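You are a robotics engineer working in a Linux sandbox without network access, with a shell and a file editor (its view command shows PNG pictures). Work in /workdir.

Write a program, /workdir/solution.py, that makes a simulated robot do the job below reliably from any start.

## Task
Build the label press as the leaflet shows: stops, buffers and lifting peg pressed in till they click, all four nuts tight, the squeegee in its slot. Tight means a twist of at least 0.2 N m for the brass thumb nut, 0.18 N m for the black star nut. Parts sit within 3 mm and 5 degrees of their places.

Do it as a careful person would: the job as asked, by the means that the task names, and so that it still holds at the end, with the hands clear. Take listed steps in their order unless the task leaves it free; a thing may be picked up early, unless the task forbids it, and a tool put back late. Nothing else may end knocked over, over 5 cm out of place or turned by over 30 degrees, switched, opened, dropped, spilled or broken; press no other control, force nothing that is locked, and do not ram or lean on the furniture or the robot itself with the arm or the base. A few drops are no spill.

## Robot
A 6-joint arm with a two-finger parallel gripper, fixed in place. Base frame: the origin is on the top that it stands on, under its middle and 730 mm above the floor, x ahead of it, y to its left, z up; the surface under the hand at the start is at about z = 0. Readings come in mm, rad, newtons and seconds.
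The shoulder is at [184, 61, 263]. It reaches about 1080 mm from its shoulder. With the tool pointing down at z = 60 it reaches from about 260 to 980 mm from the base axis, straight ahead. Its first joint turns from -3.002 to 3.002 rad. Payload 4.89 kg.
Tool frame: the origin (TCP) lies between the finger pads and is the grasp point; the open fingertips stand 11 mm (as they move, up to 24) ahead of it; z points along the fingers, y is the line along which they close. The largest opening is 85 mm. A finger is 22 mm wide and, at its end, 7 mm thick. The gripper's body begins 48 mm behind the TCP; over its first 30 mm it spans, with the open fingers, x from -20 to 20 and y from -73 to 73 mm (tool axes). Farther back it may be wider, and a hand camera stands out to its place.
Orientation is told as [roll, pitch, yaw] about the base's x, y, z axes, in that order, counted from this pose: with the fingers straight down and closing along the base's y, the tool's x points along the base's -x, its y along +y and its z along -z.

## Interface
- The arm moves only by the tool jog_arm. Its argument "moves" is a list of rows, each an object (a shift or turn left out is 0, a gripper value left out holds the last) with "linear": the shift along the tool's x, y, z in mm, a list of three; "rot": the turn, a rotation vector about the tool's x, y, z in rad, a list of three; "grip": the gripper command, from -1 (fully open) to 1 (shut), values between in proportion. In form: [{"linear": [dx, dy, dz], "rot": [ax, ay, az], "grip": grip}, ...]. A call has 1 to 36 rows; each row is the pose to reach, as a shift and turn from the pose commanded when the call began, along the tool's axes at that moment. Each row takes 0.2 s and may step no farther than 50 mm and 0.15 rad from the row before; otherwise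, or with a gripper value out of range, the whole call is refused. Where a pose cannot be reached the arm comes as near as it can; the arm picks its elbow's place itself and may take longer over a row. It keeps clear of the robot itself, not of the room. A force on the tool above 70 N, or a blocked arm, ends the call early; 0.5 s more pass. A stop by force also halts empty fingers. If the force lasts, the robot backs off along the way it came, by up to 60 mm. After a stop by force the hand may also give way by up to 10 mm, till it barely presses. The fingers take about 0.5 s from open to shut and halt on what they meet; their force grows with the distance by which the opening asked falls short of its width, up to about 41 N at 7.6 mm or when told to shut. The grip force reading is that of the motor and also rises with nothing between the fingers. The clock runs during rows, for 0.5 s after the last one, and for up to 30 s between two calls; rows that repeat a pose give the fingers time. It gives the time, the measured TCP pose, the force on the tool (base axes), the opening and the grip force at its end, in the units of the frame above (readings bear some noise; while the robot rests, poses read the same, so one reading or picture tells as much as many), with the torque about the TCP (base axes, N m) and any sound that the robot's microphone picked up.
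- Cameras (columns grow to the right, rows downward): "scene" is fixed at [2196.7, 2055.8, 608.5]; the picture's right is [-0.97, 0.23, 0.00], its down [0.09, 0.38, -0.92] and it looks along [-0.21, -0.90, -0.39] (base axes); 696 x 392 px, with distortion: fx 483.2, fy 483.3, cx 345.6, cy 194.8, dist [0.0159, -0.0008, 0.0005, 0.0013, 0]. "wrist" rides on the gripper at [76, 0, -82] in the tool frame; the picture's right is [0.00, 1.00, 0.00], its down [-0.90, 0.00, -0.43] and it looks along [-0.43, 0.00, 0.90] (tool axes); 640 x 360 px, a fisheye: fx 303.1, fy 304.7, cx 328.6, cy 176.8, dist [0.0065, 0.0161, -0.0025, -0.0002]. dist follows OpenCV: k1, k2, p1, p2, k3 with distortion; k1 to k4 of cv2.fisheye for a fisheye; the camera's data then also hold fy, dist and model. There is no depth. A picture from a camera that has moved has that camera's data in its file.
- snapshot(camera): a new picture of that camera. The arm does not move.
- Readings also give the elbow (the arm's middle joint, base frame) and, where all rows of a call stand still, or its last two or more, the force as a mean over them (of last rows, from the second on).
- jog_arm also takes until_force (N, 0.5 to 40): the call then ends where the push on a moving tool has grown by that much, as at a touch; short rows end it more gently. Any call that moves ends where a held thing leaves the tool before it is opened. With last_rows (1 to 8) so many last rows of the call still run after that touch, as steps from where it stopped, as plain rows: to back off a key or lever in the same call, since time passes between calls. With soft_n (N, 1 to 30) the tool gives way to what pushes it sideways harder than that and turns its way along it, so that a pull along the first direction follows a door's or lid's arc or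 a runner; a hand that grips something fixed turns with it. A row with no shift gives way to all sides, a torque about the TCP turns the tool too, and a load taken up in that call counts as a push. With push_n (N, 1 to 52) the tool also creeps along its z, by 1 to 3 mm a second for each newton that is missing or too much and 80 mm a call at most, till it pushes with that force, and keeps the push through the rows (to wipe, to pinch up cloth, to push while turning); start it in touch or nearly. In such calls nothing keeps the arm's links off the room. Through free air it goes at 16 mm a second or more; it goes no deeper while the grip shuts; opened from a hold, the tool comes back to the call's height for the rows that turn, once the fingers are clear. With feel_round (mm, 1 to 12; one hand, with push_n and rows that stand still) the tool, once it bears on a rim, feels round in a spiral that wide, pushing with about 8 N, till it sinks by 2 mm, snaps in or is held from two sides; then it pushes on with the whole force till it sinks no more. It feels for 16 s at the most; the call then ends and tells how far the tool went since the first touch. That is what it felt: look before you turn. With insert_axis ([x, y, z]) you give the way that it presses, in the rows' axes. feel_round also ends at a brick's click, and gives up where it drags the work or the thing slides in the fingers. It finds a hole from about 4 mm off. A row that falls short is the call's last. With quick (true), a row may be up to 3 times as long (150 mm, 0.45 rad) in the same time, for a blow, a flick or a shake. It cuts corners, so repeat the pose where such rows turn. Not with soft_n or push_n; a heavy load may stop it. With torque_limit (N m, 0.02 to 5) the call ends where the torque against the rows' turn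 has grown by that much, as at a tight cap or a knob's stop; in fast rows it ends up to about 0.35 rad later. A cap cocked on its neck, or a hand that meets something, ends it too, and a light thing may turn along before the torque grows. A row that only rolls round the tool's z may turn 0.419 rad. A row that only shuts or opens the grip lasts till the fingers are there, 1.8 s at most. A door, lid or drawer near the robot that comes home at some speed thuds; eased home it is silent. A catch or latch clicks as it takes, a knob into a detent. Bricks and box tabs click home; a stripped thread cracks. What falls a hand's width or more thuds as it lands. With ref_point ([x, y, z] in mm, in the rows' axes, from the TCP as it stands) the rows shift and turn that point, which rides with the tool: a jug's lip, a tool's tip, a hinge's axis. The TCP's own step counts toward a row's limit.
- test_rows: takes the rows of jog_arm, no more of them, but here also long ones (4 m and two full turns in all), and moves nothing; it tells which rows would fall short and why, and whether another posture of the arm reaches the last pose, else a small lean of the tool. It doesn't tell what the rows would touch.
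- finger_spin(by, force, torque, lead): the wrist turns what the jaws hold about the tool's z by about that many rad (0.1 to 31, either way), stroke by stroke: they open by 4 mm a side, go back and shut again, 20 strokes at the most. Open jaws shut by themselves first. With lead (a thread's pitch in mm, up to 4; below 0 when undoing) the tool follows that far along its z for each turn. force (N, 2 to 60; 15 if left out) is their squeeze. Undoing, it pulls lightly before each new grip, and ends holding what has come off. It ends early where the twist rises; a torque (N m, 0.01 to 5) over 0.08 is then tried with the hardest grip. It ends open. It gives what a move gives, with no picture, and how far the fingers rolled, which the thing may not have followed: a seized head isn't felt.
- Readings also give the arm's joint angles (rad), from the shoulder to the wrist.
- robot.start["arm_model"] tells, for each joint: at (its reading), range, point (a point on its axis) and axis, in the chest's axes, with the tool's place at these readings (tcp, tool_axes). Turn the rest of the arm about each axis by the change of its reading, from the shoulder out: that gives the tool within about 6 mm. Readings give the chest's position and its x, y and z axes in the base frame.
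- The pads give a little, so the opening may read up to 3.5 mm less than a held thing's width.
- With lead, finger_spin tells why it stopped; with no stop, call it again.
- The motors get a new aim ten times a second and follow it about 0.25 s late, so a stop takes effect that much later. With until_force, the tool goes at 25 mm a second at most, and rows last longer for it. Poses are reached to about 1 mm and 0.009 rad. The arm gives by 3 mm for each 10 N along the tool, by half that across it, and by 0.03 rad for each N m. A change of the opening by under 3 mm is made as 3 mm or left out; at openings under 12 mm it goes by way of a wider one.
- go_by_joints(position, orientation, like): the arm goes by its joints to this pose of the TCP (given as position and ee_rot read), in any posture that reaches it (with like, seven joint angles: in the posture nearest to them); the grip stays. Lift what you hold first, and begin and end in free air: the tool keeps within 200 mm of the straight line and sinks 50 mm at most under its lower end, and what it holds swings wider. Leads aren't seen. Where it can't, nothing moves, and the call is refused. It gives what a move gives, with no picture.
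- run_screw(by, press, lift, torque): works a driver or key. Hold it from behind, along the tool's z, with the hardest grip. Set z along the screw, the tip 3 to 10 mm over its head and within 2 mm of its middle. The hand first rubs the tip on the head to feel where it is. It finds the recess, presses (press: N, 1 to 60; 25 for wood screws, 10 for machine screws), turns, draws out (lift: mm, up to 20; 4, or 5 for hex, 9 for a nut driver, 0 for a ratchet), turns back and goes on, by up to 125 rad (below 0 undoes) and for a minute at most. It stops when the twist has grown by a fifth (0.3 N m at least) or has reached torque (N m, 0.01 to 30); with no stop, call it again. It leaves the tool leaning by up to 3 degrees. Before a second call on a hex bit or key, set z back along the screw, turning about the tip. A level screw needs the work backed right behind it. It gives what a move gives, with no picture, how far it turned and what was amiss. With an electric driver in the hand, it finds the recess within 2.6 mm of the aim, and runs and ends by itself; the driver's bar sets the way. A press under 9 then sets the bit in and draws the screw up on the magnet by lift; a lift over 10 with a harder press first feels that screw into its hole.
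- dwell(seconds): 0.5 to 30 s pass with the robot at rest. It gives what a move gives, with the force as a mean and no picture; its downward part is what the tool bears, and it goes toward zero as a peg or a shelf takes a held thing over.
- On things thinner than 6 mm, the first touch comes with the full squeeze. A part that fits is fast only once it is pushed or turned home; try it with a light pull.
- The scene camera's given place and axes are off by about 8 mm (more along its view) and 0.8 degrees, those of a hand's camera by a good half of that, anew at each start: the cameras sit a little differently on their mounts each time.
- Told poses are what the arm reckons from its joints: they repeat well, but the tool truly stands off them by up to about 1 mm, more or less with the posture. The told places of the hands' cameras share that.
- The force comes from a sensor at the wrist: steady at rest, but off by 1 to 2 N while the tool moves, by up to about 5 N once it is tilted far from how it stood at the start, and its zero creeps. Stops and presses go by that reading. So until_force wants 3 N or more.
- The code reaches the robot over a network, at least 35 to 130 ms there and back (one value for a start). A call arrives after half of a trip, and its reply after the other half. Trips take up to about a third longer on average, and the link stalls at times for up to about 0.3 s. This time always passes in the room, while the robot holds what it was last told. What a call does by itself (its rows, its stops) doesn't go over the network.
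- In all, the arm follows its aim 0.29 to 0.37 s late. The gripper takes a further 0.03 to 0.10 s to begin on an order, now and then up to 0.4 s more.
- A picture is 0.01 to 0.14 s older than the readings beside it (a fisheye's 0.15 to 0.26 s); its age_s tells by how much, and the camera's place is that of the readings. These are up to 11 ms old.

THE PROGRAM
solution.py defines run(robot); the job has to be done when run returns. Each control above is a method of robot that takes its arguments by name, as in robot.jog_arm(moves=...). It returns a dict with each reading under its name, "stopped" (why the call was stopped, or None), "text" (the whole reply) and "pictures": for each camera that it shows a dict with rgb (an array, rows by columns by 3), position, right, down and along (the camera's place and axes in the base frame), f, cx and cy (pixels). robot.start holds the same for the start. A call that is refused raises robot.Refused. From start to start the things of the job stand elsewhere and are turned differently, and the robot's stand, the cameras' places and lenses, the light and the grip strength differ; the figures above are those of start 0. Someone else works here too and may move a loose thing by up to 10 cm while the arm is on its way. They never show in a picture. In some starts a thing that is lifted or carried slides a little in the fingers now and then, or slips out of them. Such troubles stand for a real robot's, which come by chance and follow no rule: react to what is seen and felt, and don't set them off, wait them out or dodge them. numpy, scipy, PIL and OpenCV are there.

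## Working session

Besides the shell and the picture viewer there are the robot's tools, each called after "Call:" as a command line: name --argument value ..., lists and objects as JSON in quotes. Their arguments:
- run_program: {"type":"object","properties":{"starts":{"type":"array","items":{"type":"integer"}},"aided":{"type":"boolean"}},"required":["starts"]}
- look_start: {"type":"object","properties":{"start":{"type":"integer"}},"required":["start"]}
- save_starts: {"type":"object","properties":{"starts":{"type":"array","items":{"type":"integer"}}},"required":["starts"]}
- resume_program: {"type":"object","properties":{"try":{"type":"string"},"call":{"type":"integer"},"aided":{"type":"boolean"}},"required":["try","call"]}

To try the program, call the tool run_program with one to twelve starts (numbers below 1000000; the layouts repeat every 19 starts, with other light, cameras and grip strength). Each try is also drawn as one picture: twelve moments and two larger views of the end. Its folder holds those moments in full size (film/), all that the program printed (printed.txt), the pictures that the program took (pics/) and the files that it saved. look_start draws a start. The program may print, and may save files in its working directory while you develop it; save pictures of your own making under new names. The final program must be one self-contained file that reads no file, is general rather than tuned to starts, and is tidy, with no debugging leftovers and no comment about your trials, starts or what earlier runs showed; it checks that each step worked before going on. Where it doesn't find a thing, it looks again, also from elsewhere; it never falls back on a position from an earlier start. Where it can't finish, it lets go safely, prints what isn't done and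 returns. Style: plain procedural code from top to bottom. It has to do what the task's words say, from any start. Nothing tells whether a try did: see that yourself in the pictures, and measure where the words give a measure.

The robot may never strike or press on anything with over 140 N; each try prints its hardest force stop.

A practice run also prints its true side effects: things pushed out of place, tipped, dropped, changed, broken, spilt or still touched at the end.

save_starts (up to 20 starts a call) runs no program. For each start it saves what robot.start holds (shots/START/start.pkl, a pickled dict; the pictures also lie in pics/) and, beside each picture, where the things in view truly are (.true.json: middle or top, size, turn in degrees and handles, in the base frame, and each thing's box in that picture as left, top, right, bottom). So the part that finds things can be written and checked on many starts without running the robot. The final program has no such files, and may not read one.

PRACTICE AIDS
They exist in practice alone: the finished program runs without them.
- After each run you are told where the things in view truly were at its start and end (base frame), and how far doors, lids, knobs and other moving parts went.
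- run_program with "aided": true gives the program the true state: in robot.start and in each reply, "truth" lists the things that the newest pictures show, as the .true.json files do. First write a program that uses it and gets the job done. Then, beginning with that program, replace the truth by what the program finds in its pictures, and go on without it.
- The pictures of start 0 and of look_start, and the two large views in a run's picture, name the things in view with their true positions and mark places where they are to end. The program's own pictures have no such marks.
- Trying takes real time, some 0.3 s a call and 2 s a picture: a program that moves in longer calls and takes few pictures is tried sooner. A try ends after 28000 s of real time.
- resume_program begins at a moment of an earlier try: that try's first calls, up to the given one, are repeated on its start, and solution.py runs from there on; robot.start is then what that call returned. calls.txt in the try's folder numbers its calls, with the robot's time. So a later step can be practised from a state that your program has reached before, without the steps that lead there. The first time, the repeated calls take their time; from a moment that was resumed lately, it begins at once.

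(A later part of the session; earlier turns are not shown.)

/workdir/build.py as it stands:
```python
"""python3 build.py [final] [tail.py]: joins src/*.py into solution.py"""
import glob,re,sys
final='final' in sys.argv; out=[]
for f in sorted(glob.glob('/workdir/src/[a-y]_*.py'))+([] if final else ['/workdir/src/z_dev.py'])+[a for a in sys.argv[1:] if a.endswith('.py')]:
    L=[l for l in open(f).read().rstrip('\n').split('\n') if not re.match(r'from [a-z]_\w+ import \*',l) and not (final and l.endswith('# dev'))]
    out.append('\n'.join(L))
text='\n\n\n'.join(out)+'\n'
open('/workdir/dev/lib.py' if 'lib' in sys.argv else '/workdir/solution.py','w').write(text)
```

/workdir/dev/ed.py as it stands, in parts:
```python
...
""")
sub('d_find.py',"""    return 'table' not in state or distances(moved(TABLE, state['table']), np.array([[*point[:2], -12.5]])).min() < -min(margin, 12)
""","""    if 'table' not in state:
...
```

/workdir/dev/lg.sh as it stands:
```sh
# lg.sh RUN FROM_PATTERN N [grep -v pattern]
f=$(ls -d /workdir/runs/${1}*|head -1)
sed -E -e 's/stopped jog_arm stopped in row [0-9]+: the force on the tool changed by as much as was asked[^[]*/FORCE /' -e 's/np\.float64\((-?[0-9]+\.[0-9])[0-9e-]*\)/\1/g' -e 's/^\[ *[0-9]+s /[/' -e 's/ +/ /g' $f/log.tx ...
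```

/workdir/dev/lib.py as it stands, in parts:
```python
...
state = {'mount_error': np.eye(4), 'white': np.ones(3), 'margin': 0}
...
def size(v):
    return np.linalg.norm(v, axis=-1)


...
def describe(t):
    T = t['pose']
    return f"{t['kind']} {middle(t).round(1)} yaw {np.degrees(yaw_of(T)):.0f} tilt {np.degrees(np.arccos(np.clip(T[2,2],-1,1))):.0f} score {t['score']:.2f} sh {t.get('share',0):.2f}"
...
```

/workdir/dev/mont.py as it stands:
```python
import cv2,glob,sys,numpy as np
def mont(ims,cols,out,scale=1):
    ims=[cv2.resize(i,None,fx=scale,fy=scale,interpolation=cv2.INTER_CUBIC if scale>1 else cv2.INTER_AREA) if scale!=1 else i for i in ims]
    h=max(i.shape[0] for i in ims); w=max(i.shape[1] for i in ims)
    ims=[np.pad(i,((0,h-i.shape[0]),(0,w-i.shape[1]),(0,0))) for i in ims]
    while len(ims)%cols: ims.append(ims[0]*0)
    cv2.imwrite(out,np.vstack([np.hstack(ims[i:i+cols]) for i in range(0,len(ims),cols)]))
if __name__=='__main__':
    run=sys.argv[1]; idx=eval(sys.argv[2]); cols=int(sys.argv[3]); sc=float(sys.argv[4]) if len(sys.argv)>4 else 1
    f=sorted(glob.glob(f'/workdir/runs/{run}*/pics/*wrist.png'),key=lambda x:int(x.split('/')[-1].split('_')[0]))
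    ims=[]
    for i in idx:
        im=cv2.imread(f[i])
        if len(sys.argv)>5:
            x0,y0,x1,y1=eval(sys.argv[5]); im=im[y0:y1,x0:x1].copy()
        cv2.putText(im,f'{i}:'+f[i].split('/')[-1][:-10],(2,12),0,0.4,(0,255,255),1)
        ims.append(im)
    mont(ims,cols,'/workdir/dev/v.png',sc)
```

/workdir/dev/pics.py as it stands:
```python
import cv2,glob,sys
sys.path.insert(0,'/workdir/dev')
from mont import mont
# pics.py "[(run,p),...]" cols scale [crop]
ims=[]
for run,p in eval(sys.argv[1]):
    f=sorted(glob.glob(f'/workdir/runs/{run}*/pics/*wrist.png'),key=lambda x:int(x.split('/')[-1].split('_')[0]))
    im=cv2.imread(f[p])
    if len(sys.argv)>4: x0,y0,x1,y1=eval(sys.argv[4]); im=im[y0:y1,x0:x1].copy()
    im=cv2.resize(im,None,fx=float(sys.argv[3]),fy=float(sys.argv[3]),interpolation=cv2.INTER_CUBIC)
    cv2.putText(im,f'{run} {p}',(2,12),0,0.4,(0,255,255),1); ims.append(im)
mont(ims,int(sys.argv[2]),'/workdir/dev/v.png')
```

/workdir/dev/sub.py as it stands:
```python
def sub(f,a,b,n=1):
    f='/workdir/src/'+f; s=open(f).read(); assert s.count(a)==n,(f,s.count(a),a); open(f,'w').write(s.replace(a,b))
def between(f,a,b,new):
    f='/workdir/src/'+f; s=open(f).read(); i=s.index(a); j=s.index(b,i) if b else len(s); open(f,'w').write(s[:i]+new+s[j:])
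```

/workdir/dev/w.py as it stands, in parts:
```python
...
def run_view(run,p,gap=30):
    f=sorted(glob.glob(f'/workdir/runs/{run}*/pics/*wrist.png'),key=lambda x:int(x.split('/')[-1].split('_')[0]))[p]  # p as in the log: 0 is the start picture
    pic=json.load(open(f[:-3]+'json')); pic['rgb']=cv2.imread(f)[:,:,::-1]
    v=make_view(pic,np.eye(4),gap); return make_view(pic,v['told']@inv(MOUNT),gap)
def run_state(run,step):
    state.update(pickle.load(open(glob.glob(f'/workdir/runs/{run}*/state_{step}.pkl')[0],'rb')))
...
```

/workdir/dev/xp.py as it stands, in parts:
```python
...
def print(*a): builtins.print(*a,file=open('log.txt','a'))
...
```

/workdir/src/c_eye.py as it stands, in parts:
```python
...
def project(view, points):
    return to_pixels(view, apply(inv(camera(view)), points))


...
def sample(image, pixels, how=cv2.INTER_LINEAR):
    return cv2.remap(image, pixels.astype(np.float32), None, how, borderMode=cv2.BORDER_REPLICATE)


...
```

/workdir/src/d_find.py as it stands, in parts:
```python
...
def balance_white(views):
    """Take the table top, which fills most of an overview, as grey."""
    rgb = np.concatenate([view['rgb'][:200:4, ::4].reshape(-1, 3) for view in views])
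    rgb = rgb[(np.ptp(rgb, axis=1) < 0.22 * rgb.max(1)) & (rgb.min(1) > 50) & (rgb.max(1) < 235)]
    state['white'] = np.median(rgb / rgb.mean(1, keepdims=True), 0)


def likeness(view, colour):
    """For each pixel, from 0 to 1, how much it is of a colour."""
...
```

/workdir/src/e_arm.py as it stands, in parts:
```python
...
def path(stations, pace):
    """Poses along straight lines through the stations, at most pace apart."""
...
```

View /workdir/dev/v.png

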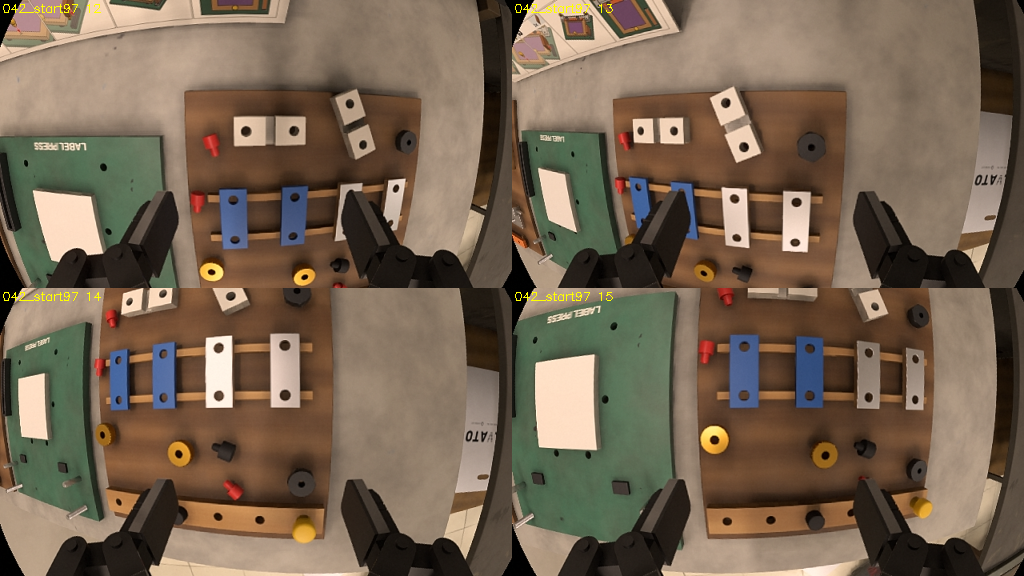

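```bash
cd /workdir/dev; cat > y1.py <<'E'
from w import *
run_state('042_start97',0)
print(state['white'])
for t in state['things']: print(describe(t))
for p in range(12,18):
    v=run_view('042_start97',p,85)
    likeness(v,'yellow'); h,s,val=v['hsv']
    for name,pt in (('nut',(478,-256,25)),('nut',(495,-153,25))):
        ring=np.array(pt)+8.5*np.array([[np.cos(a),np.sin(a),0] for a in np.arange(8)*.78])
        px=project(v,ring).astype(np.float32)
        print(p,name,px.mean(0).round(),[np.median(sample(c,px[None])).round(2) for c in (h,s,val,v['yellow'])])
E
python3 y1.py; sed -n 1,60p ../src/c_eye.py
```

```text
[1.06 1.08 0.89]
base [ 467.  -425.7    8. ] yaw 179 tilt 0 score 0.69 sh 0.00
leaflet [ 158.4 -416.4  135.2] yaw -1 tilt 0 score 0.49 sh 0.00
fittings board [ 441.8 -138.9    4.5] yaw -0 tilt 0 score 0.76 sh 0.00
shim [ 417.1 -228.9   19.5] yaw -0 tilt 0 score 0.88 sh 0.92
shim [ 417.1 -168.7   19.5] yaw 0 tilt 0 score 0.81 sh 0.86
stop [ 394.7 -263.8   15.9] yaw 178 tilt 90 score 0.76 sh 0.83
stop [533.8 -98.2  15.9] yaw -134 tilt 90 score 0.76 sh 0.81
stop [ 339.1 -248.2   15.9] yaw -159 tilt 90 score 0.72 sh 0.77
star nut [342.8 -36.5  20. ] yaw 0 tilt 0 score 0.66 sh 0.90
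star nut [519.7 -32.9  20. ] yaw 0 tilt 0 score 0.62 sh 0.86
buffer [ 562.2 -160.2   27.5] yaw 0 tilt 0 score 0.60 sh 0.97
buffer [ 491.9 -104.6   18. ] yaw 68 tilt 90 score 0.55 sh 0.78
block [ 330.1 -193.8   16.4] yaw 90 tilt 0 score 0.83 sh 0.99
keeper [417.  -48.6  21. ] yaw -0 tilt 0 score 0.71 sh 0.88
keeper [ 417.  -108.7   21. ] yaw 0 tilt 0 score 0.67 sh 0.89
block [ 323.9 -106.8   16.4] yaw 23 tilt 0 score 0.66 sh 0.94
screen board [ 440.1 -728.9    4.5] yaw 1 tilt 0 score 0.81 sh 0.00
screen [ 346.2 -859.1    9.4] yaw -131 tilt 1 score 0.43 sh 0.95
strip [ 590.1 -726.7   21. ] yaw 1 tilt 0 score 0.65 sh 0.99
hinge bar [ 505.2 -727.9   18.8] yaw 1 tilt 0 score 0.56 sh 0.79
lifting peg [562.  -29.1  38.7] yaw -0 tilt 0 score 0.58 sh 0.84
squeegee [ 403.4 -796.4   66.8] yaw 139 tilt 0 score 0.41 sh 0.49
12 nut [264. 339.] [np.float32(41.19), np.float32(0.58), np.float32(2.34), np.float32(0.91)]
12 nut [380. 346.] [np.float32(35.51), np.float32(0.7), np.float32(2.3), np.float32(0.21)]
13 nut [149. 307.] [np.float32(10.02), np.float32(0.27), np.float32(0.32), np.float32(0.0)]
13 nut [239. 341.] [np.float32(33.79), np.float32(0.77), np.float32(1.54), np.float32(0.0)]
14 nut [128. 183.] [np.float32(33.37), np.float32(0.79), np.float32(1.46), np.float32(0.0)]
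14 nut [223. 207.] [np.float32(34.32), np.float32(0.76), np.float32(1.97), np.float32(0.04)]
15 nut [252. 189.] [np.float32(37.95), np.float32(0.66), np.float32(2.77), np.float32(0.55)]
15 nut [390. 209.] [np.float32(33.72), np.float32(0.79), np.float32(1.59), np.float32(0.0)]
16 nut [251.  11.] [np.float32(35.66), np.float32(0.69), np.float32(2.36), np.float32(0.23)]
16 nut [390.  37.] [np.float32(34.07), np.float32(0.82), np.float32(1.02), np.float32(0.01)]
17 nut [129.  44.] [np.float32(32.95), np.float32(0.79), np.float32(1.17), np.float32(0.0)]
17 nut [223.  43.] [np.float32(34.51), np.float32(0.75), np.float32(1.84), np.float32(0.07)]
from b_kinds import *
# ---------------------------------------------------------------- camera

MOUNT = pose((76.5, 0, -82.5), (0, -0.4467, 0)) @ flat(0, 0, 0, np.pi / 2)


def make_view(picture, tool_pose, gap):
    told = np.eye(4)
    told[:3, :3] = Rotation.from_matrix(np.c_[picture['right'], picture['down'], picture['along']]).as_matrix()
    told[:3, 3] = picture['position']
    return {'rgb': picture['rgb'].astype(np.float32), 'told': told, 'tool': tool_pose,
            'fingers': moved(finger_shape(gap) + HAND_BODY[:1], tool_pose),
            'lens': (picture['f'], picture['fy'], picture['cx'], picture['cy'], picture['dist'])}


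def camera(view):
    return view['told'] @ state['mount_error']


def bend(k, angle):
    square = angle * angle
    return 1 + square * (k[0] + square * (k[1] + square * (k[2] + square * k[3])))


def to_pixels(view, q):
    """The pixels of points given in the camera's frame."""
    fx, fy, cx, cy, k = view['lens']
    r = np.hypot(q[..., 0], q[..., 1]) + 1e-9
    angle = np.arctan2(r, q[..., 2])
    scale = angle * bend(k, angle) / r
    return np.stack([fx * scale * q[..., 0] + cx, fy * scale * q[..., 1] + cy], -1)


def project(view, points):
    return to_pixels(view, apply(inv(camera(view)), points))


def sight_lines(view, pixels):
    fx, fy, cx, cy, k = view['lens']
    x, y = (pixels[..., 0] - cx) / fx, (pixels[..., 1] - cy) / fy
    angle = r = np.hypot(x, y) + 1e-9
    for _ in range(6):
        angle = r / bend(k, angle)
    return np.stack([np.sin(angle) * x / r, np.sin(angle) * y / r, np.cos(angle)], -1) @ camera(view)[:3, :3].T


def sample(image, pixels, how=cv2.INTER_LINEAR):
    return cv2.remap(image, pixels.astype(np.float32), None, how, borderMode=cv2.BORDER_REPLICATE)


def in_picture(view, pixels):
    rows, columns = view['rgb'].shape[:2]
    u, v = pixels[..., 0], pixels[..., 1]
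    return (u > 4) & (u < columns - 5) & (v > 4) & (v < rows - 5) & (size(pixels - view['lens'][2:4]) < 320)


# ---------------------------------------------------------------- measuring by edges

def solid_edges(solid, eye, pitch):
    """Points along a solid's edges, each with the edge's direction and the normals of the two faces at it."""
```

```bash
cd /workdir/dev; cat > y2.py <<'E'
from w import *
import os
def whites(V):
    rgb = np.concatenate([view['rgb'][:200:4, ::4].reshape(-1, 3) for view in V])
    out=[]
    for lim in (0.22,0.3,0.4):
        r = rgb[(np.ptp(rgb, axis=1) < lim * rgb.max(1)) & (rgb.min(1) > 50) & (rgb.max(1) < 235)]
        out.append((np.median(r / r.mean(1, keepdims=True), 0).round(2).tolist(),round(len(r)/len(rgb),2)))
    return out
state['mount_error']=np.eye(4)
for d in sorted(glob.glob('/workdir/runs/0[34]*')):
    run=os.path.basename(d)
    if int(run[:3])<34: continue
    try: V=[run_view(run,p,85) for p in range(1,5)]
    except Exception as e: continue
    run_state(run,0)
    print(run,state['white'].round(2),*whites(V))
E
python3 y2.py nobuild; python3 pics.py "[('042_start97',1),('042_start97',2),('042_start97',3),('042_start97',4)]" 2 0.6
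```

```text
034_start71 [1.01 1.03 0.96] ([1.0099999904632568, 1.0299999713897705, 0.9599999785423279], 0.66) ([1.0099999904632568, 1.0299999713897705, 0.9599999785423279], 0.71) ([1.0099999904632568, 1.0299999713897705, 0.9599999785423279], 0.79)
034_start72 [1.   1.03 0.98] ([1.0, 1.0299999713897705, 0.9800000190734863], 0.67) ([1.0, 1.0299999713897705, 0.9800000190734863], 0.72) ([1.0, 1.0299999713897705, 0.9800000190734863], 0.86)
034_start73 [1.01 1.02 0.97] ([1.0099999904632568, 1.0199999809265137, 0.9700000286102295], 0.59) ([1.0, 1.0199999809265137, 0.9700000286102295], 0.66) ([1.0099999904632568, 1.0199999809265137, 0.9700000286102295], 0.78)
034_start74 [0.96 1.02 1.02] ([0.9599999785423279, 1.0199999809265137, 1.0199999809265137], 0.6) ([0.9599999785423279, 1.0199999809265137, 1.0199999809265137], 0.67) ([0.9599999785423279, 1.0199999809265137, 1.0199999809265137], 0.86)
034_start75 [1.06 1.03 0.91] ([1.059999942779541, 1.0299999713897705, 0.9100000262260437], 0.69) ([1.059999942779541, 1.0299999713897705, 0.9100000262260437], 0.75) ([1.059999942779541, 1.0299999713897705, 0.9100000262260437], 0.79)
034_start83 [1.06 1.01 0.92] ([1.059999942779541, 1.0099999904632568, 0.9200000166893005], 0.64) ([1.059999942779541, 1.0099999904632568, 0.9300000071525574], 0.7) ([1.059999942779541, 1.0099999904632568, 0.9300000071525574], 0.74)
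036_start71 [1.01 1.03 0.96] ([1.0099999904632568, 1.0299999713897705, 0.9599999785423279], 0.66) ([1.0099999904632568, 1.0299999713897705, 0.9599999785423279], 0.71) ([1.0099999904632568, 1.0299999713897705, 0.9599999785423279], 0.79)
036_start72 [1.   1.03 0.98] ([1.0, 1.0299999713897705, 0.9800000190734863], 0.67) ([1.0, 1.0299999713897705, 0.9800000190734863], 0.72) ([1.0, 1.0299999713897705, 0.9800000190734863], 0.86)
036_start76 [1.05 1.01 0.94] ([1.0499999523162842, 1.0099999904632568, 0.9399999976158142], 0.66) ([1.0499999523162842, 1.0099999904632568, 0.9399999976158142], 0.72) ([1.0499999523162842, 1.0099999904632568, 0.9399999976158142], 0.76)
036_start77 [1.   1.01 0.99] ([1.0, 1.0099999904632568, 0.9900000095367432], 0.62) ([1.0, 1.0099999904632568, 0.9900000095367432], 0.69) ([1.0099999904632568, 1.0099999904632568, 0.9900000095367432], 0.8)
036_start78 [1.   1.02 0.98] ([1.0, 1.0199999809265137, 0.9800000190734863], 0.68) ([1.0, 1.0199999809265137, 0.9800000190734863], 0.72) ([1.0, 1.0199999809265137, 0.9800000190734863], 0.84)
036_start79 [0.97 1.03 1.  ] ([0.9700000286102295, 1.0299999713897705, 1.0], 0.68) ([0.9700000286102295, 1.0299999713897705, 1.0], 0.73) ([0.9700000286102295, 1.0199999809265137, 1.0], 0.85)
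039_start76 [1.05 1.01 0.94] ([1.0499999523162842, 1.0099999904632568, 0.9399999976158142], 0.66) ([1.0499999523162842, 1.0099999904632568, 0.9399999976158142], 0.72) ([1.0499999523162842, 1.0099999904632568, 0.9399999976158142], 0.76)
039_start80 [1.01 1.02 0.98] ([1.0099999904632568, 1.0199999809265137, 0.9800000190734863], 0.65) ([1.0099999904632568, 1.0199999809265137, 0.9800000190734863], 0.71) ([1.0099999904632568, 1.0199999809265137, 0.9800000190734863], 0.81)
039_start81 [1.03 1.03 0.94] ([1.0299999713897705, 1.0299999713897705, 0.9399999976158142], 0.62) ([1.0299999713897705, 1.0299999713897705, 0.9399999976158142], 0.69) ([1.0299999713897705, 1.0299999713897705, 0.9399999976158142], 0.75)
039_start82 [1.03 1.03 0.94] ([1.0299999713897705, 1.0299999713897705, 0.9399999976158142], 0.57) ([1.0199999809265137, 1.0299999713897705, 0.949999988079071], 0.65) ([1.0199999809265137, 1.0299999713897705, 0.949999988079071], 0.75)
039_start84 [1.03 1.02 0.95] ([1.0299999713897705, 1.0199999809265137, 0.949999988079071], 0.63) ([1.0299999713897705, 1.0199999809265137, 0.949999988079071], 0.7) ([1.0299999713897705, 1.0199999809265137, 0.949999988079071], 0.77)
039_start85 [1.04 1.02 0.94] ([1.0399999618530273, 1.0199999809265137, 0.9399999976158142], 0.58) ([1.0399999618530273, 1.0199999809265137, 0.9399999976158142], 0.66) ([1.0399999618530273, 1.0199999809265137, 0.9399999976158142], 0.72)
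040_start84 [1.03 1.02 0.95] ([1.0299999713897705, 1.0199999809265137, 0.949999988079071], 0.63) ([1.0299999713897705, 1.0199999809265137, 0.949999988079071], 0.71) ([1.0299999713897705, 1.0199999809265137, 0.949999988079071], 0.77)
040_start85 [1.04 1.02 0.94] ([1.0399999618530273, 1.0199999809265137, 0.9399999976158142], 0.58) ([1.0399999618530273, 1.0199999809265137, 0.9399999976158142], 0.66) ([1.0399999618530273, 1.0199999809265137, 0.9399999976158142], 0.72)
040_start86 [1.06 1.   0.94] ([1.059999942779541, 1.0, 0.9399999976158142], 0.64) ([1.059999942779541, 1.0, 0.9399999976158142], 0.7) ([1.059999942779541, 1.0, 0.9399999976158142], 0.75)
040_start87 [1.03 1.03 0.94] ([1.0299999713897705, 1.0299999713897705, 0.9399999976158142], 0.67) ([1.0299999713897705, 1.0299999713897705, 0.9399999976158142], 0.74) ([1.0299999713897705, 1.0299999713897705, 0.9399999976158142], 0.81)
040_start88 [1.04 1.02 0.94] ([1.0399999618530273, 1.0199999809265137, 0.9399999976158142], 0.7) ([1.0399999618530273, 1.0199999809265137, 0.9399999976158142], 0.76) ([1.0399999618530273, 1.0199999809265137, 0.9399999976158142], 0.82)
040_start89 [1.08 1.03 0.9 ] ([1.0800000429153442, 1.0299999713897705, 0.8999999761581421], 0.67) ([1.0800000429153442, 1.0299999713897705, 0.8999999761581421], 0.73) ([1.0800000429153442, 1.0299999713897705, 0.8999999761581421], 0.76)
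041_start89 [1.08 1.03 0.9 ] ([1.0800000429153442, 1.0299999713897705, 0.8999999761581421], 0.66) ([1.0800000429153442, 1.0299999713897705, 0.8999999761581421], 0.73) ([1.0800000429153442, 1.0299999713897705, 0.8999999761581421], 0.76)
041_start90 [1.05 1.02 0.93] ([1.0499999523162842, 1.0199999809265137, 0.9300000071525574], 0.68) ([1.0399999618530273, 1.0199999809265137, 0.9300000071525574], 0.74) ([1.0499999523162842, 1.0199999809265137, 0.9300000071525574], 0.79)
041_start91 [1.03 1.02 0.95] ([1.0299999713897705, 1.0199999809265137, 0.949999988079071], 0.66) ([1.0299999713897705, 1.0199999809265137, 0.949999988079071], 0.73) ([1.0299999713897705, 1.0199999809265137, 0.949999988079071], 0.79)
041_start92 [0.94 1.04 1.02] ([0.9399999976158142, 1.0399999618530273, 1.0199999809265137], 0.67) ([0.9399999976158142, 1.0399999618530273, 1.0199999809265137], 0.72) ([0.9399999976158142, 1.0399999618530273, 1.0199999809265137], 0.84)
041_start93 [1.01 1.01 0.98] ([1.0099999904632568, 1.0099999904632568, 0.9800000190734863], 0.61) ([1.0099999904632568, 1.0099999904632568, 0.9800000190734863], 0.68) ([1.0099999904632568, 1.0099999904632568, 0.9800000190734863], 0.8)
041_start94 [1.05 1.03 0.92] ([1.0499999523162842, 1.0299999713897705, 0.9200000166893005], 0.68) ([1.0499999523162842, 1.0299999713897705, 0.9200000166893005], 0.75) ([1.0499999523162842, 1.0299999713897705, 0.9200000166893005], 0.79)
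042_start92 [0.94 1.04 1.02] ([0.9399999976158142, 1.0399999618530273, 1.0199999809265137], 0.67) ([0.9399999976158142, 1.0399999618530273, 1.0199999809265137], 0.72) ([0.9399999976158142, 1.0399999618530273, 1.0199999809265137], 0.84)
042_start95 [0.99 1.03 0.98] ([0.9900000095367432, 1.0299999713897705, 0.9800000190734863], 0.64) ([0.9900000095367432, 1.0299999713897705, 0.9800000190734863], 0.69) ([0.9900000095367432, 1.0299999713897705, 0.9800000190734863], 0.84)
042_start96 [0.99 1.02 0.99] ([0.9900000095367432, 1.0199999809265137, 0.9900000095367432], 0.65) ([0.9900000095367432, 1.0199999809265137, 0.9900000095367432], 0.7) ([0.9900000095367432, 1.0199999809265137, 0.9900000095367432], 0.82)
042_start97 [1.06 1.08 0.89] ([1.059999942779541, 1.0800000429153442, 0.8899999856948853], 0.06) ([1.149999976158142, 1.0, 0.8500000238418579], 0.63) ([1.159999966621399, 1.0, 0.8500000238418579], 0.68)
042_start98 [1.01 1.03 0.96] ([1.0099999904632568, 1.0299999713897705, 0.9599999785423279], 0.66) ([1.0099999904632568, 1.0299999713897705, 0.9599999785423279], 0.71) ([1.0099999904632568, 1.0299999713897705, 0.9599999785423279], 0.8)
042_start99 [1.05 1.03 0.92] ([1.0499999523162842, 1.0299999713897705, 0.9200000166893005], 0.67) ([1.0499999523162842, 1.0299999713897705, 0.9200000166893005], 0.74) ([1.0499999523162842, 1.0299999713897705, 0.9200000166893005], 0.78)
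```

View /workdir/dev/v.png

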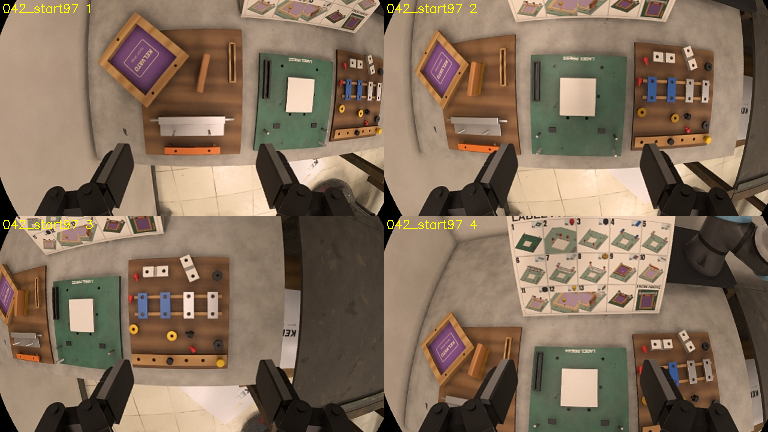

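```bash
cd /workdir/dev; cat > y3.py <<'E'
from w import *
def white(V,lim=0.4):
    rgb = np.concatenate([view['rgb'][:200:4, ::4].reshape(-1, 3) for view in V])
    r = rgb[(np.ptp(rgb, axis=1) < lim * rgb.max(1)) & (rgb.min(1) > 50) & (rgb.max(1) < 235)]
    return np.median(r / r.mean(1, keepdims=True), 0).astype(float).round(2),round(len(r)/len(rgb),2)
state['mount_error']=np.eye(4)
for run in ('042_start97','042_start92','041_start89'):
  for p in list(range(0,27,2))+[1,3]:
    print(run,p,*white([run_view(run,p,85)]))
E
python3 y3.py nobuild
```

```text
042_start97 0 [1.15 1.   0.86] 0.6
042_start97 2 [1.15 1.   0.85] 0.68
042_start97 4 [1.16 1.   0.85] 0.78
042_start97 6 [1.12 1.01 0.87] 0.57
042_start97 8 [1.15 1.01 0.85] 0.86
042_start97 10 [0.98 1.13 0.88] 0.62
042_start97 12 [1.15 1.   0.85] 0.75
042_start97 14 [1.15 1.   0.85] 0.49
042_start97 16 [1.14 1.   0.86] 0.52
042_start97 18 [1.17 1.   0.83] 0.62
042_start97 20 [1.16 1.   0.85] 0.82
042_start97 22 [1.16 1.   0.85] 0.53
042_start97 24 [1.16 1.   0.85] 0.73
042_start97 26 [1.15 1.   0.85] 0.8
042_start97 1 [1.16 1.   0.85] 0.69
042_start97 3 [1.15 1.   0.85] 0.56
042_start92 0 [0.94 1.04 1.02] 0.93
042_start92 2 [0.94 1.04 1.02] 0.84
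042_start92 4 [0.94 1.04 1.02] 0.83
042_start92 6 [0.94 1.04 1.03] 0.72
042_start92 8 [0.94 1.04 1.02] 0.76
042_start92 10 [0.94 1.04 1.03] 0.78
042_start92 12 [0.93 1.04 1.03] 0.8
042_start92 14 [0.94 1.04 1.02] 0.76
042_start92 16 [0.93 1.04 1.03] 0.66
042_start92 18 [0.95 1.04 1.01] 0.88
042_start92 20 [0.94 1.04 1.02] 0.83
042_start92 22 [0.94 1.04 1.02] 0.72
042_start92 24 [0.95 1.04 1.01] 0.86
042_start92 26 [0.94 1.04 1.02] 0.87
042_start92 1 [0.94 1.04 1.02] 0.84
042_start92 3 [0.94 1.04 1.02] 0.85
041_start89 0 [1.07 1.03 0.9 ] 0.65
041_start89 2 [1.08 1.03 0.9 ] 0.74
041_start89 4 [1.08 1.03 0.89] 0.83
041_start89 6 [1.07 1.03 0.91] 0.66
041_start89 8 [1.07 1.04 0.9 ] 0.9
041_start89 10 [1.06 1.03 0.91] 0.59
041_start89 12 [1.07 1.03 0.9 ] 0.74
041_start89 14 [1.07 1.03 0.9 ] 0.54
041_start89 16 [1.07 1.03 0.91] 0.6
041_start89 18 [1.09 1.03 0.88] 0.68
041_start89 20 [1.08 1.03 0.89] 0.86
041_start89 22 [1.08 1.03 0.9 ] 0.61
041_start89 24 [1.08 1.03 0.89] 0.72
041_start89 26 [1.08 1.03 0.9 ] 0.81
041_start89 1 [1.08 1.02 0.9 ] 0.76
041_start89 3 [1.08 1.03 0.9 ] 0.71
```

```bash
cd /workdir; rm -rf src_bak4; cp -r src src_bak4; python3 - <<'E'
import sys; sys.path.insert(0,'/workdir/dev')
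from sub import *
sub('d_find.py',"""    rgb = rgb[(np.ptp(rgb, axis=1) < 0.22 * rgb.max(1)) & (rgb.min(1) > 50) & (rgb.max(1) < 235)]
    state['white'] = np.median(rgb / rgb.mean(1, keepdims=True), 0)
""","""    rgb = rgb[(rgb.min(1) > 0.4 * np.median(rgb)) & (rgb.max(1) < 245)]
    tints = rgb / rgb.mean(1, keepdims=True)
    state['white'] = np.median(tints[size(tints - np.median(tints, 0)) < 0.12], 0)
""")
E
cd dev; cat > y2.py <<'E'
from w import *
import os
state['mount_error']=np.eye(4)
for d in sorted(glob.glob('/workdir/runs/0[234]*')):
    run=os.path.basename(d)
    if int(run[:3])<24: continue
    try: V=[run_view(run,p,85) for p in range(1,5)]; run_state(run,0)
    except Exception as e: continue
    w=state['white']; balance_white(V)
    if np.abs(w-state['white']).max()>0.006: print(run,w.round(3),state['white'].round(3))
E
python3 y2.py; ls /workdir/shots | tr '\n' ' '
```

```text
042_start97 [1.06 1.08 0.89] [1.16 1.   0.85]
0 1 10 11 12 13 14 15 16 17 18 2 3 4 5 6 7 8 9 
```

Call:
save_starts --starts '[100,101,102,103,104,105,106,107,108,109,110,111,112,113,114,115,116,117,118,119]'

```text
shots/100: start.pkl, pics/000_scene.true.json, pics/000_wrist.true.json
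shots/101: start.pkl, pics/000_scene.true.json, pics/000_wrist.true.json
shots/102: start.pkl, pics/000_scene.true.json, pics/000_wrist.true.json
shots/103: start.pkl, pics/000_scene.true.json, pics/000_wrist.true.json
shots/104: start.pkl, pics/000_scene.true.json, pics/000_wrist.true.json
shots/105: start.pkl, pics/000_scene.true.json, pics/000_wrist.true.json
shots/106: start.pkl, pics/000_scene.true.json, pics/000_wrist.true.json
shots/107: start.pkl, pics/000_scene.true.json, pics/000_wrist.true.json
shots/108: start.pkl, pics/000_scene.true.json, pics/000_wrist.true.json
shots/109: start.pkl, pics/000_scene.true.json, pics/000_wrist.true.json
shots/110: start.pkl, pics/000_scene.true.json, pics/000_wrist.true.json
shots/111: start.pkl, pics/000_scene.true.json, pics/000_wrist.true.json
shots/112: start.pkl, pics/000_scene.true.json, pics/000_wrist.true.json
shots/113: start.pkl, pics/000_scene.true.json, pics/000_wrist.true.json
shots/114: start.pkl, pics/000_scene.true.json, pics/000_wrist.true.json
shots/115: start.pkl, pics/000_scene.true.json, pics/000_wrist.true.json
shots/116: start.pkl, pics/000_scene.true.json, pics/000_wrist.true.json
shots/117: start.pkl, pics/000_scene.true.json, pics/000_wrist.true.json
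shots/118: start.pkl, pics/000_scene.true.json, pics/000_wrist.true.json
shots/119: start.pkl, pics/000_scene.true.json, pics/000_wrist.true.json
```

Call:
save_starts --starts '[120,121,122,123,124,125,126,127,128,129,130,131,132,133,134,135,136,137,138,139]'

```text
shots/120: start.pkl, pics/000_scene.true.json, pics/000_wrist.true.json
shots/121: start.pkl, pics/000_scene.true.json, pics/000_wrist.true.json
shots/122: start.pkl, pics/000_scene.true.json, pics/000_wrist.true.json
shots/123: start.pkl, pics/000_scene.true.json, pics/000_wrist.true.json
shots/124: start.pkl, pics/000_scene.true.json, pics/000_wrist.true.json
shots/125: start.pkl, pics/000_scene.true.json, pics/000_wrist.true.json
shots/126: start.pkl, pics/000_scene.true.json, pics/000_wrist.true.json
shots/127: start.pkl, pics/000_scene.true.json, pics/000_wrist.true.json
shots/128: start.pkl, pics/000_scene.true.json, pics/000_wrist.true.json
shots/129: start.pkl, pics/000_scene.true.json, pics/000_wrist.true.json
shots/130: start.pkl, pics/000_scene.true.json, pics/000_wrist.true.json
shots/131: start.pkl, pics/000_scene.true.json, pics/000_wrist.true.json
shots/132: start.pkl, pics/000_scene.true.json, pics/000_wrist.true.json
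shots/133: start.pkl, pics/000_scene.true.json, pics/000_wrist.true.json
shots/134: start.pkl, pics/000_scene.true.json, pics/000_wrist.true.json
shots/135: start.pkl, pics/000_scene.true.json, pics/000_wrist.true.json
shots/136: start.pkl, pics/000_scene.true.json, pics/000_wrist.true.json
shots/137: start.pkl, pics/000_scene.true.json, pics/000_wrist.true.json
shots/138: start.pkl, pics/000_scene.true.json, pics/000_wrist.true.json
shots/139: start.pkl, pics/000_scene.true.json, pics/000_wrist.true.json
```

Call:
save_starts --starts '[140,141,142,143,144,145,146,147,148,149,150,151,152,153,154,155,156,157,158,159]'

```text
shots/140: start.pkl, pics/000_scene.true.json, pics/000_wrist.true.json
shots/141: start.pkl, pics/000_scene.true.json, pics/000_wrist.true.json
shots/142: start.pkl, pics/000_scene.true.json, pics/000_wrist.true.json
shots/143: start.pkl, pics/000_scene.true.json, pics/000_wrist.true.json
shots/144: start.pkl, pics/000_scene.true.json, pics/000_wrist.true.json
shots/145: start.pkl, pics/000_scene.true.json, pics/000_wrist.true.json
shots/146: start.pkl, pics/000_scene.true.json, pics/000_wrist.true.json
shots/147: start.pkl, pics/000_scene.true.json, pics/000_wrist.true.json
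shots/148: start.pkl, pics/000_scene.true.json, pics/000_wrist.true.json
shots/149: start.pkl, pics/000_scene.true.json, pics/000_wrist.true.json
shots/150: start.pkl, pics/000_scene.true.json, pics/000_wrist.true.json
shots/151: start.pkl, pics/000_scene.true.json, pics/000_wrist.true.json
shots/152: start.pkl, pics/000_scene.true.json, pics/000_wrist.true.json
shots/153: start.pkl, pics/000_scene.true.json, pics/000_wrist.true.json
shots/154: start.pkl, pics/000_scene.true.json, pics/000_wrist.true.json
shots/155: start.pkl, pics/000_scene.true.json, pics/000_wrist.true.json
shots/156: start.pkl, pics/000_scene.true.json, pics/000_wrist.true.json
shots/157: start.pkl, pics/000_scene.true.json, pics/000_wrist.true.json
shots/158: start.pkl, pics/000_scene.true.json, pics/000_wrist.true.json
shots/159: start.pkl, pics/000_scene.true.json, pics/000_wrist.true.json
```

Call:
save_starts --starts '[160,161,162,163,164,165,166,167,168,169,170,171,172,173,174,175,176,177,178,179]'

```text
shots/160: start.pkl, pics/000_scene.true.json, pics/000_wrist.true.json
shots/161: start.pkl, pics/000_scene.true.json, pics/000_wrist.true.json
shots/162: start.pkl, pics/000_scene.true.json, pics/000_wrist.true.json
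shots/163: start.pkl, pics/000_scene.true.json, pics/000_wrist.true.json
shots/164: start.pkl, pics/000_scene.true.json, pics/000_wrist.true.json
shots/165: start.pkl, pics/000_scene.true.json, pics/000_wrist.true.json
shots/166: start.pkl, pics/000_scene.true.json, pics/000_wrist.true.json
shots/167: start.pkl, pics/000_scene.true.json, pics/000_wrist.true.json
shots/168: start.pkl, pics/000_scene.true.json, pics/000_wrist.true.json
shots/169: start.pkl, pics/000_scene.true.json, pics/000_wrist.true.json
shots/170: start.pkl, pics/000_scene.true.json, pics/000_wrist.true.json
shots/171: start.pkl, pics/000_scene.true.json, pics/000_wrist.true.json
shots/172: start.pkl, pics/000_scene.true.json, pics/000_wrist.true.json
shots/173: start.pkl, pics/000_scene.true.json, pics/000_wrist.true.json
shots/174: start.pkl, pics/000_scene.true.json, pics/000_wrist.true.json
shots/175: start.pkl, pics/000_scene.true.json, pics/000_wrist.true.json
shots/176: start.pkl, pics/000_scene.true.json, pics/000_wrist.true.json
shots/177: start.pkl, pics/000_scene.true.json, pics/000_wrist.true.json
shots/178: start.pkl, pics/000_scene.true.json, pics/000_wrist.true.json
shots/179: start.pkl, pics/000_scene.true.json, pics/000_wrist.true.json
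```

Call:
save_starts --starts '[180,181,182,183,184,185,186,187,188,189,190,191,192,193,194,195,196,197,198,199]'

```text
shots/180: start.pkl, pics/000_scene.true.json, pics/000_wrist.true.json
shots/181: start.pkl, pics/000_scene.true.json, pics/000_wrist.true.json
shots/182: start.pkl, pics/000_scene.true.json, pics/000_wrist.true.json
shots/183: start.pkl, pics/000_scene.true.json, pics/000_wrist.true.json
shots/184: start.pkl, pics/000_scene.true.json, pics/000_wrist.true.json
shots/185: start.pkl, pics/000_scene.true.json, pics/000_wrist.true.json
shots/186: start.pkl, pics/000_scene.true.json, pics/000_wrist.true.json
shots/187: start.pkl, pics/000_scene.true.json, pics/000_wrist.true.json
shots/188: start.pkl, pics/000_scene.true.json, pics/000_wrist.true.json
shots/189: start.pkl, pics/000_scene.true.json, pics/000_wrist.true.json
shots/190: start.pkl, pics/000_scene.true.json, pics/000_wrist.true.json
shots/191: start.pkl, pics/000_scene.true.json, pics/000_wrist.true.json
shots/192: start.pkl, pics/000_scene.true.json, pics/000_wrist.true.json
shots/193: start.pkl, pics/000_scene.true.json, pics/000_wrist.true.json
shots/194: start.pkl, pics/000_scene.true.json, pics/000_wrist.true.json
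shots/195: start.pkl, pics/000_scene.true.json, pics/000_wrist.true.json
shots/196: start.pkl, pics/000_scene.true.json, pics/000_wrist.true.json
shots/197: start.pkl, pics/000_scene.true.json, pics/000_wrist.true.json
shots/198: start.pkl, pics/000_scene.true.json, pics/000_wrist.true.json
shots/199: start.pkl, pics/000_scene.true.json, pics/000_wrist.true.json
```

```bash
cd /workdir/dev; cat > y4.py <<'E'
import glob,cv2,numpy as np,re,json
def stats(f):
    im=cv2.imread(f)[:,:,::-1].astype(np.float32); top=im[:200,40:600]
    rgb=top.reshape(-1,3); rgb=rgb[(rgb.min(1)>0.4*np.median(rgb))&(rgb.max(1)<245)]
    t=rgb/rgb.mean(1,keepdims=True)
    # mode of tints among non green
    h,xe,ye=np.histogram2d(t[:,0],t[:,2],bins=30,range=[[0.7,1.3],[0.7,1.3]])
    i,j=np.unravel_index(h.argmax(),h.shape); c=np.array([xe[i]+.01,3-xe[i]-ye[j]-.02,ye[j]+.01])
    m=np.linalg.norm(t-c,axis=1)<0.08; w=np.median(t[m],0); lev=np.median(rgb[m])
    g=top.mean(2); noise=np.median(np.abs(g-cv2.GaussianBlur(g,(0,0),1.5)))
    gr=lambda s:np.percentile(np.hypot(*np.gradient(cv2.GaussianBlur(g,(0,0),s))),99.7)
    return [w[0],w[1],w[2],lev,noise/lev*100,gr(0.5)/gr(2.5),(im.max(2)>=254).mean()*100]
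S={}
for d in glob.glob('/workdir/runs/0[234]*'):
    f=glob.glob(d+'/pics/000_wrist.png')
    if f: S[int(d.split('start')[1].split('_')[0])]=stats(f[0])
old=set(S)
for n in range(100,200): S[n]=stats(f'/workdir/shots/{n}/pics/000_wrist.png')
N=np.array(sorted(S)); A=np.array([S[n] for n in N]); o=np.array([n in old for n in N])
for k,name in enumerate('R G B level noise sharp clip'.split()):
    i=np.argsort(A[:,k]); print(name,'tried %.2f..%.2f'%(A[o,k].min(),A[o,k].max()),'low',[(int(N[j]),round(float(A[j,k]),2)) for j in i[:4]],'high',[(int(N[j]),round(float(A[j,k]),2)) for j in i[-4:]])
E
python3 y4.py
```

```text
R tried 0.91..1.15 low [(20, 0.91), (67, 0.92), (195, 0.93), (92, 0.94)] high [(128, 1.1), (143, 1.11), (146, 1.14), (97, 1.15)]
G tried 1.00..1.05 low [(97, 1.0), (129, 1.0), (190, 1.0), (86, 1.0)] high [(22, 1.04), (92, 1.04), (36, 1.04), (67, 1.05)]
B tried 0.85..1.07 low [(146, 0.85), (97, 0.85), (143, 0.88), (136, 0.89)] high [(116, 1.02), (67, 1.02), (195, 1.05), (20, 1.07)]
level tried 117.00..200.00 low [(154, 111.0), (116, 111.0), (102, 115.0), (185, 116.0)] high [(135, 186.0), (105, 187.0), (115, 199.0), (26, 200.0)]
noise tried 0.39..1.38 low [(20, 0.39), (165, 0.42), (173, 0.43), (26, 0.46)] high [(183, 1.42), (110, 1.47), (160, 1.48), (155, 1.5)]
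sharp tried 2.04..3.49 low [(154, 1.99), (124, 2.03), (72, 2.04), (75, 2.11)] high [(110, 3.61), (134, 3.64), (100, 3.67), (148, 3.76)]
clip tried 0.00..24.66 low [(23, 0.0), (33, 0.0), (29, 0.0), (28, 0.0)] high [(189, 18.94), (26, 19.18), (107, 19.27), (20, 24.66)]
```

```bash
cd /workdir/dev; bash lg.sh 042_start99 "STEP 15" 30 "refit" | cut -c1-220; grep -n "strip" /workdir/runs/042_start99*/log.txt | head -12 | cut -c1-200;  grep -n "strip" /workdir/runs/039_start80*/log.txt | head -12 | cut -c1-200
```

```text
[c495 p101] STEP 15 ('strip', 'hinge bar', (31, 0, 26))
[c495 p101] plan strip [ 626.9 -729.8 10.3] yaw 164 tilt 11 score 0.79 sh 0.93 None
[c500 p101] FORCE [620.4, -731.2, 43.0] [0.4, 0.3, -0.1]
[c500 p101] nudge [11.09 -4.59 0. ] [0.4, 0.3, -0.1] [ 620.4 -731.2 43. ]
[c501 p101] nudged [-2.0, 2.1, 7.1] [ 636.4 -735.3 25.5]
[c508 p103] search strip [ 637.95 -734.43] 120.66 []
[c516 p107] search strip [ 637.95 -734.43] 225.66 []
[c524 p111] search strip [ 530.86 -676.22] 215.66 []
[c534 p115] search strip [ 530.82 -916.22] 215.66 []
[c542 p119] search strip [ 530.9 -436.22] 215.66 []
[c550 p123] search strip [ 320.86 -676.18] 215.66 []
[c558 p127] search strip [ 320.82 -916.18] 215.66 []
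[c566 p131] search strip [ 320.9 -436.18] 215.66 []
[c574 p135] search strip [ 530.95 -196.22] 215.66 []
[c582 p139] search strip [ 320.95 -196.18] 215.66 []
[c590 p143] search strip [530.99 43.78] 215.66 []
[c598 p147] search strip [320.99 43.82] 215.66 []
[c607 p151] measure strip [ 0.07 0.02 -0.32] [ 4.45 -3.3 -28.1 ] 0.0 0.09 0.0
[c607 p151] search strip [ 626.86 -729.84] 120.66 []
[c615 p155] search strip [ 626.86 -729.84] 225.66 []
[c623 p159] search strip [ 530.86 -676.22] 215.66 []
[c633 p163] search strip [ 530.82 -916.22] 215.66 []
[c641 p167] search strip [ 530.9 -436.22] 215.66 []
[c649 p171] search strip [ 320.86 -676.18] 215.66 []
[c657 p175] search strip [ 320.82 -916.18] 215.66 []
[c665 p179] search strip [ 320.9 -436.18] 215.66 []
[c673 p183] search strip [ 530.95 -196.22] 215.66 []
[c681 p187] search strip [ 320.95 -196.18] 215.66 []
[c689 p191] search strip [530.99 43.78] 215.66 []
[c697 p195] search strip [320.99 43.82] 215.66 []
4:[ 335s c57 p28]    search strip [ 440.85 -736.2 ] 120.66 []
5:[ 349s c65 p32]    search strip [ 440.85 -736.2 ] 225.66 []
6:[ 365s c73 p36]    search strip [ 530.86 -676.22] 215.66 ['strip [ 626.9 -729.8   10.3] yaw 164 tilt 11 score 0.79 sh 0.93']
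30:[ 365s c73 p36] strip [ 626.9 -729.8   10.3] yaw 164 tilt 11 score 0.79 sh 0.93
296:[1849s c495 p101] STEP 15 ('strip', 'hinge bar', (31, 0, 26))
297:[1850s c495 p101]   plan strip [ 626.9 -729.8   10.3] yaw 164 tilt 11 score 0.79 sh 0.93 None
301:[1878s c508 p103]    search strip [ 637.95 -734.43] 120.66 []
302:[1892s c516 p107]    search strip [ 637.95 -734.43] 225.66 []
303:[1911s c524 p111]    search strip [ 530.86 -676.22] 215.66 []
304:[1939s c534 p115]    search strip [ 530.82 -916.22] 215.66 []
305:[1953s c542 p119]    search strip [ 530.9  -436.22] 215.66 []
306:[1968s c550 p123]    search strip [ 320.86 -676.18] 215.66 []
25:[ 343s c53 p26] strip [ 627.  -731.    10.9] yaw 164 tilt 10 score 0.48 sh 0.70
293:[1786s c492 p97] STEP 15 ('strip', 'hinge bar', (31, 0, 26))
294:[1787s c492 p97]   plan strip [ 627.  -731.    10.9] yaw 164 tilt 10 score 0.48 sh 0.70 (array([ 364., -788.,    9.]), np.float64(8.162036553542373), np.float64(20.0), np.float64(1.202464461326599
295:[1792s c497 p98]    measure strip [ 0.48 -0.34  0.  ] [4.52 1.54 1.38] 0.8 0.87 0.84
298:[1806s c507 p99]    measure strip [ 0.37 -1.8   0.13] [  2.15  -0.16 -18.89] 0.66 1.0 0.43
299:[1807s c507 p99]   plan strip [ 364.4 -789.8   13.1] yaw -89 tilt 0 score 0.48 sh 0.70 ('goal', np.float64(1.0872684164804651), np.float64(20.0), np.float64(-0.0))
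300:[1813s c512 p100]    measure strip [ 0.59 -0.15  0.09] [-0.48 -2.22  1.34] 0.91 0.99 0.85
306:[1822s c518 p101]    measure strip [-0.55 -0.43 -0.03] [ 3.1  -0.22 -1.23] 0.87 0.89 0.96
310:[1834s c523 p102]    measure strip [ 0.22 -0.57  1.47] [-7.7  -0.26  5.37] 0.82 0.86 0.91
419:[2645s c610 p118] final strip [-64.02   0.49  44.69]
```

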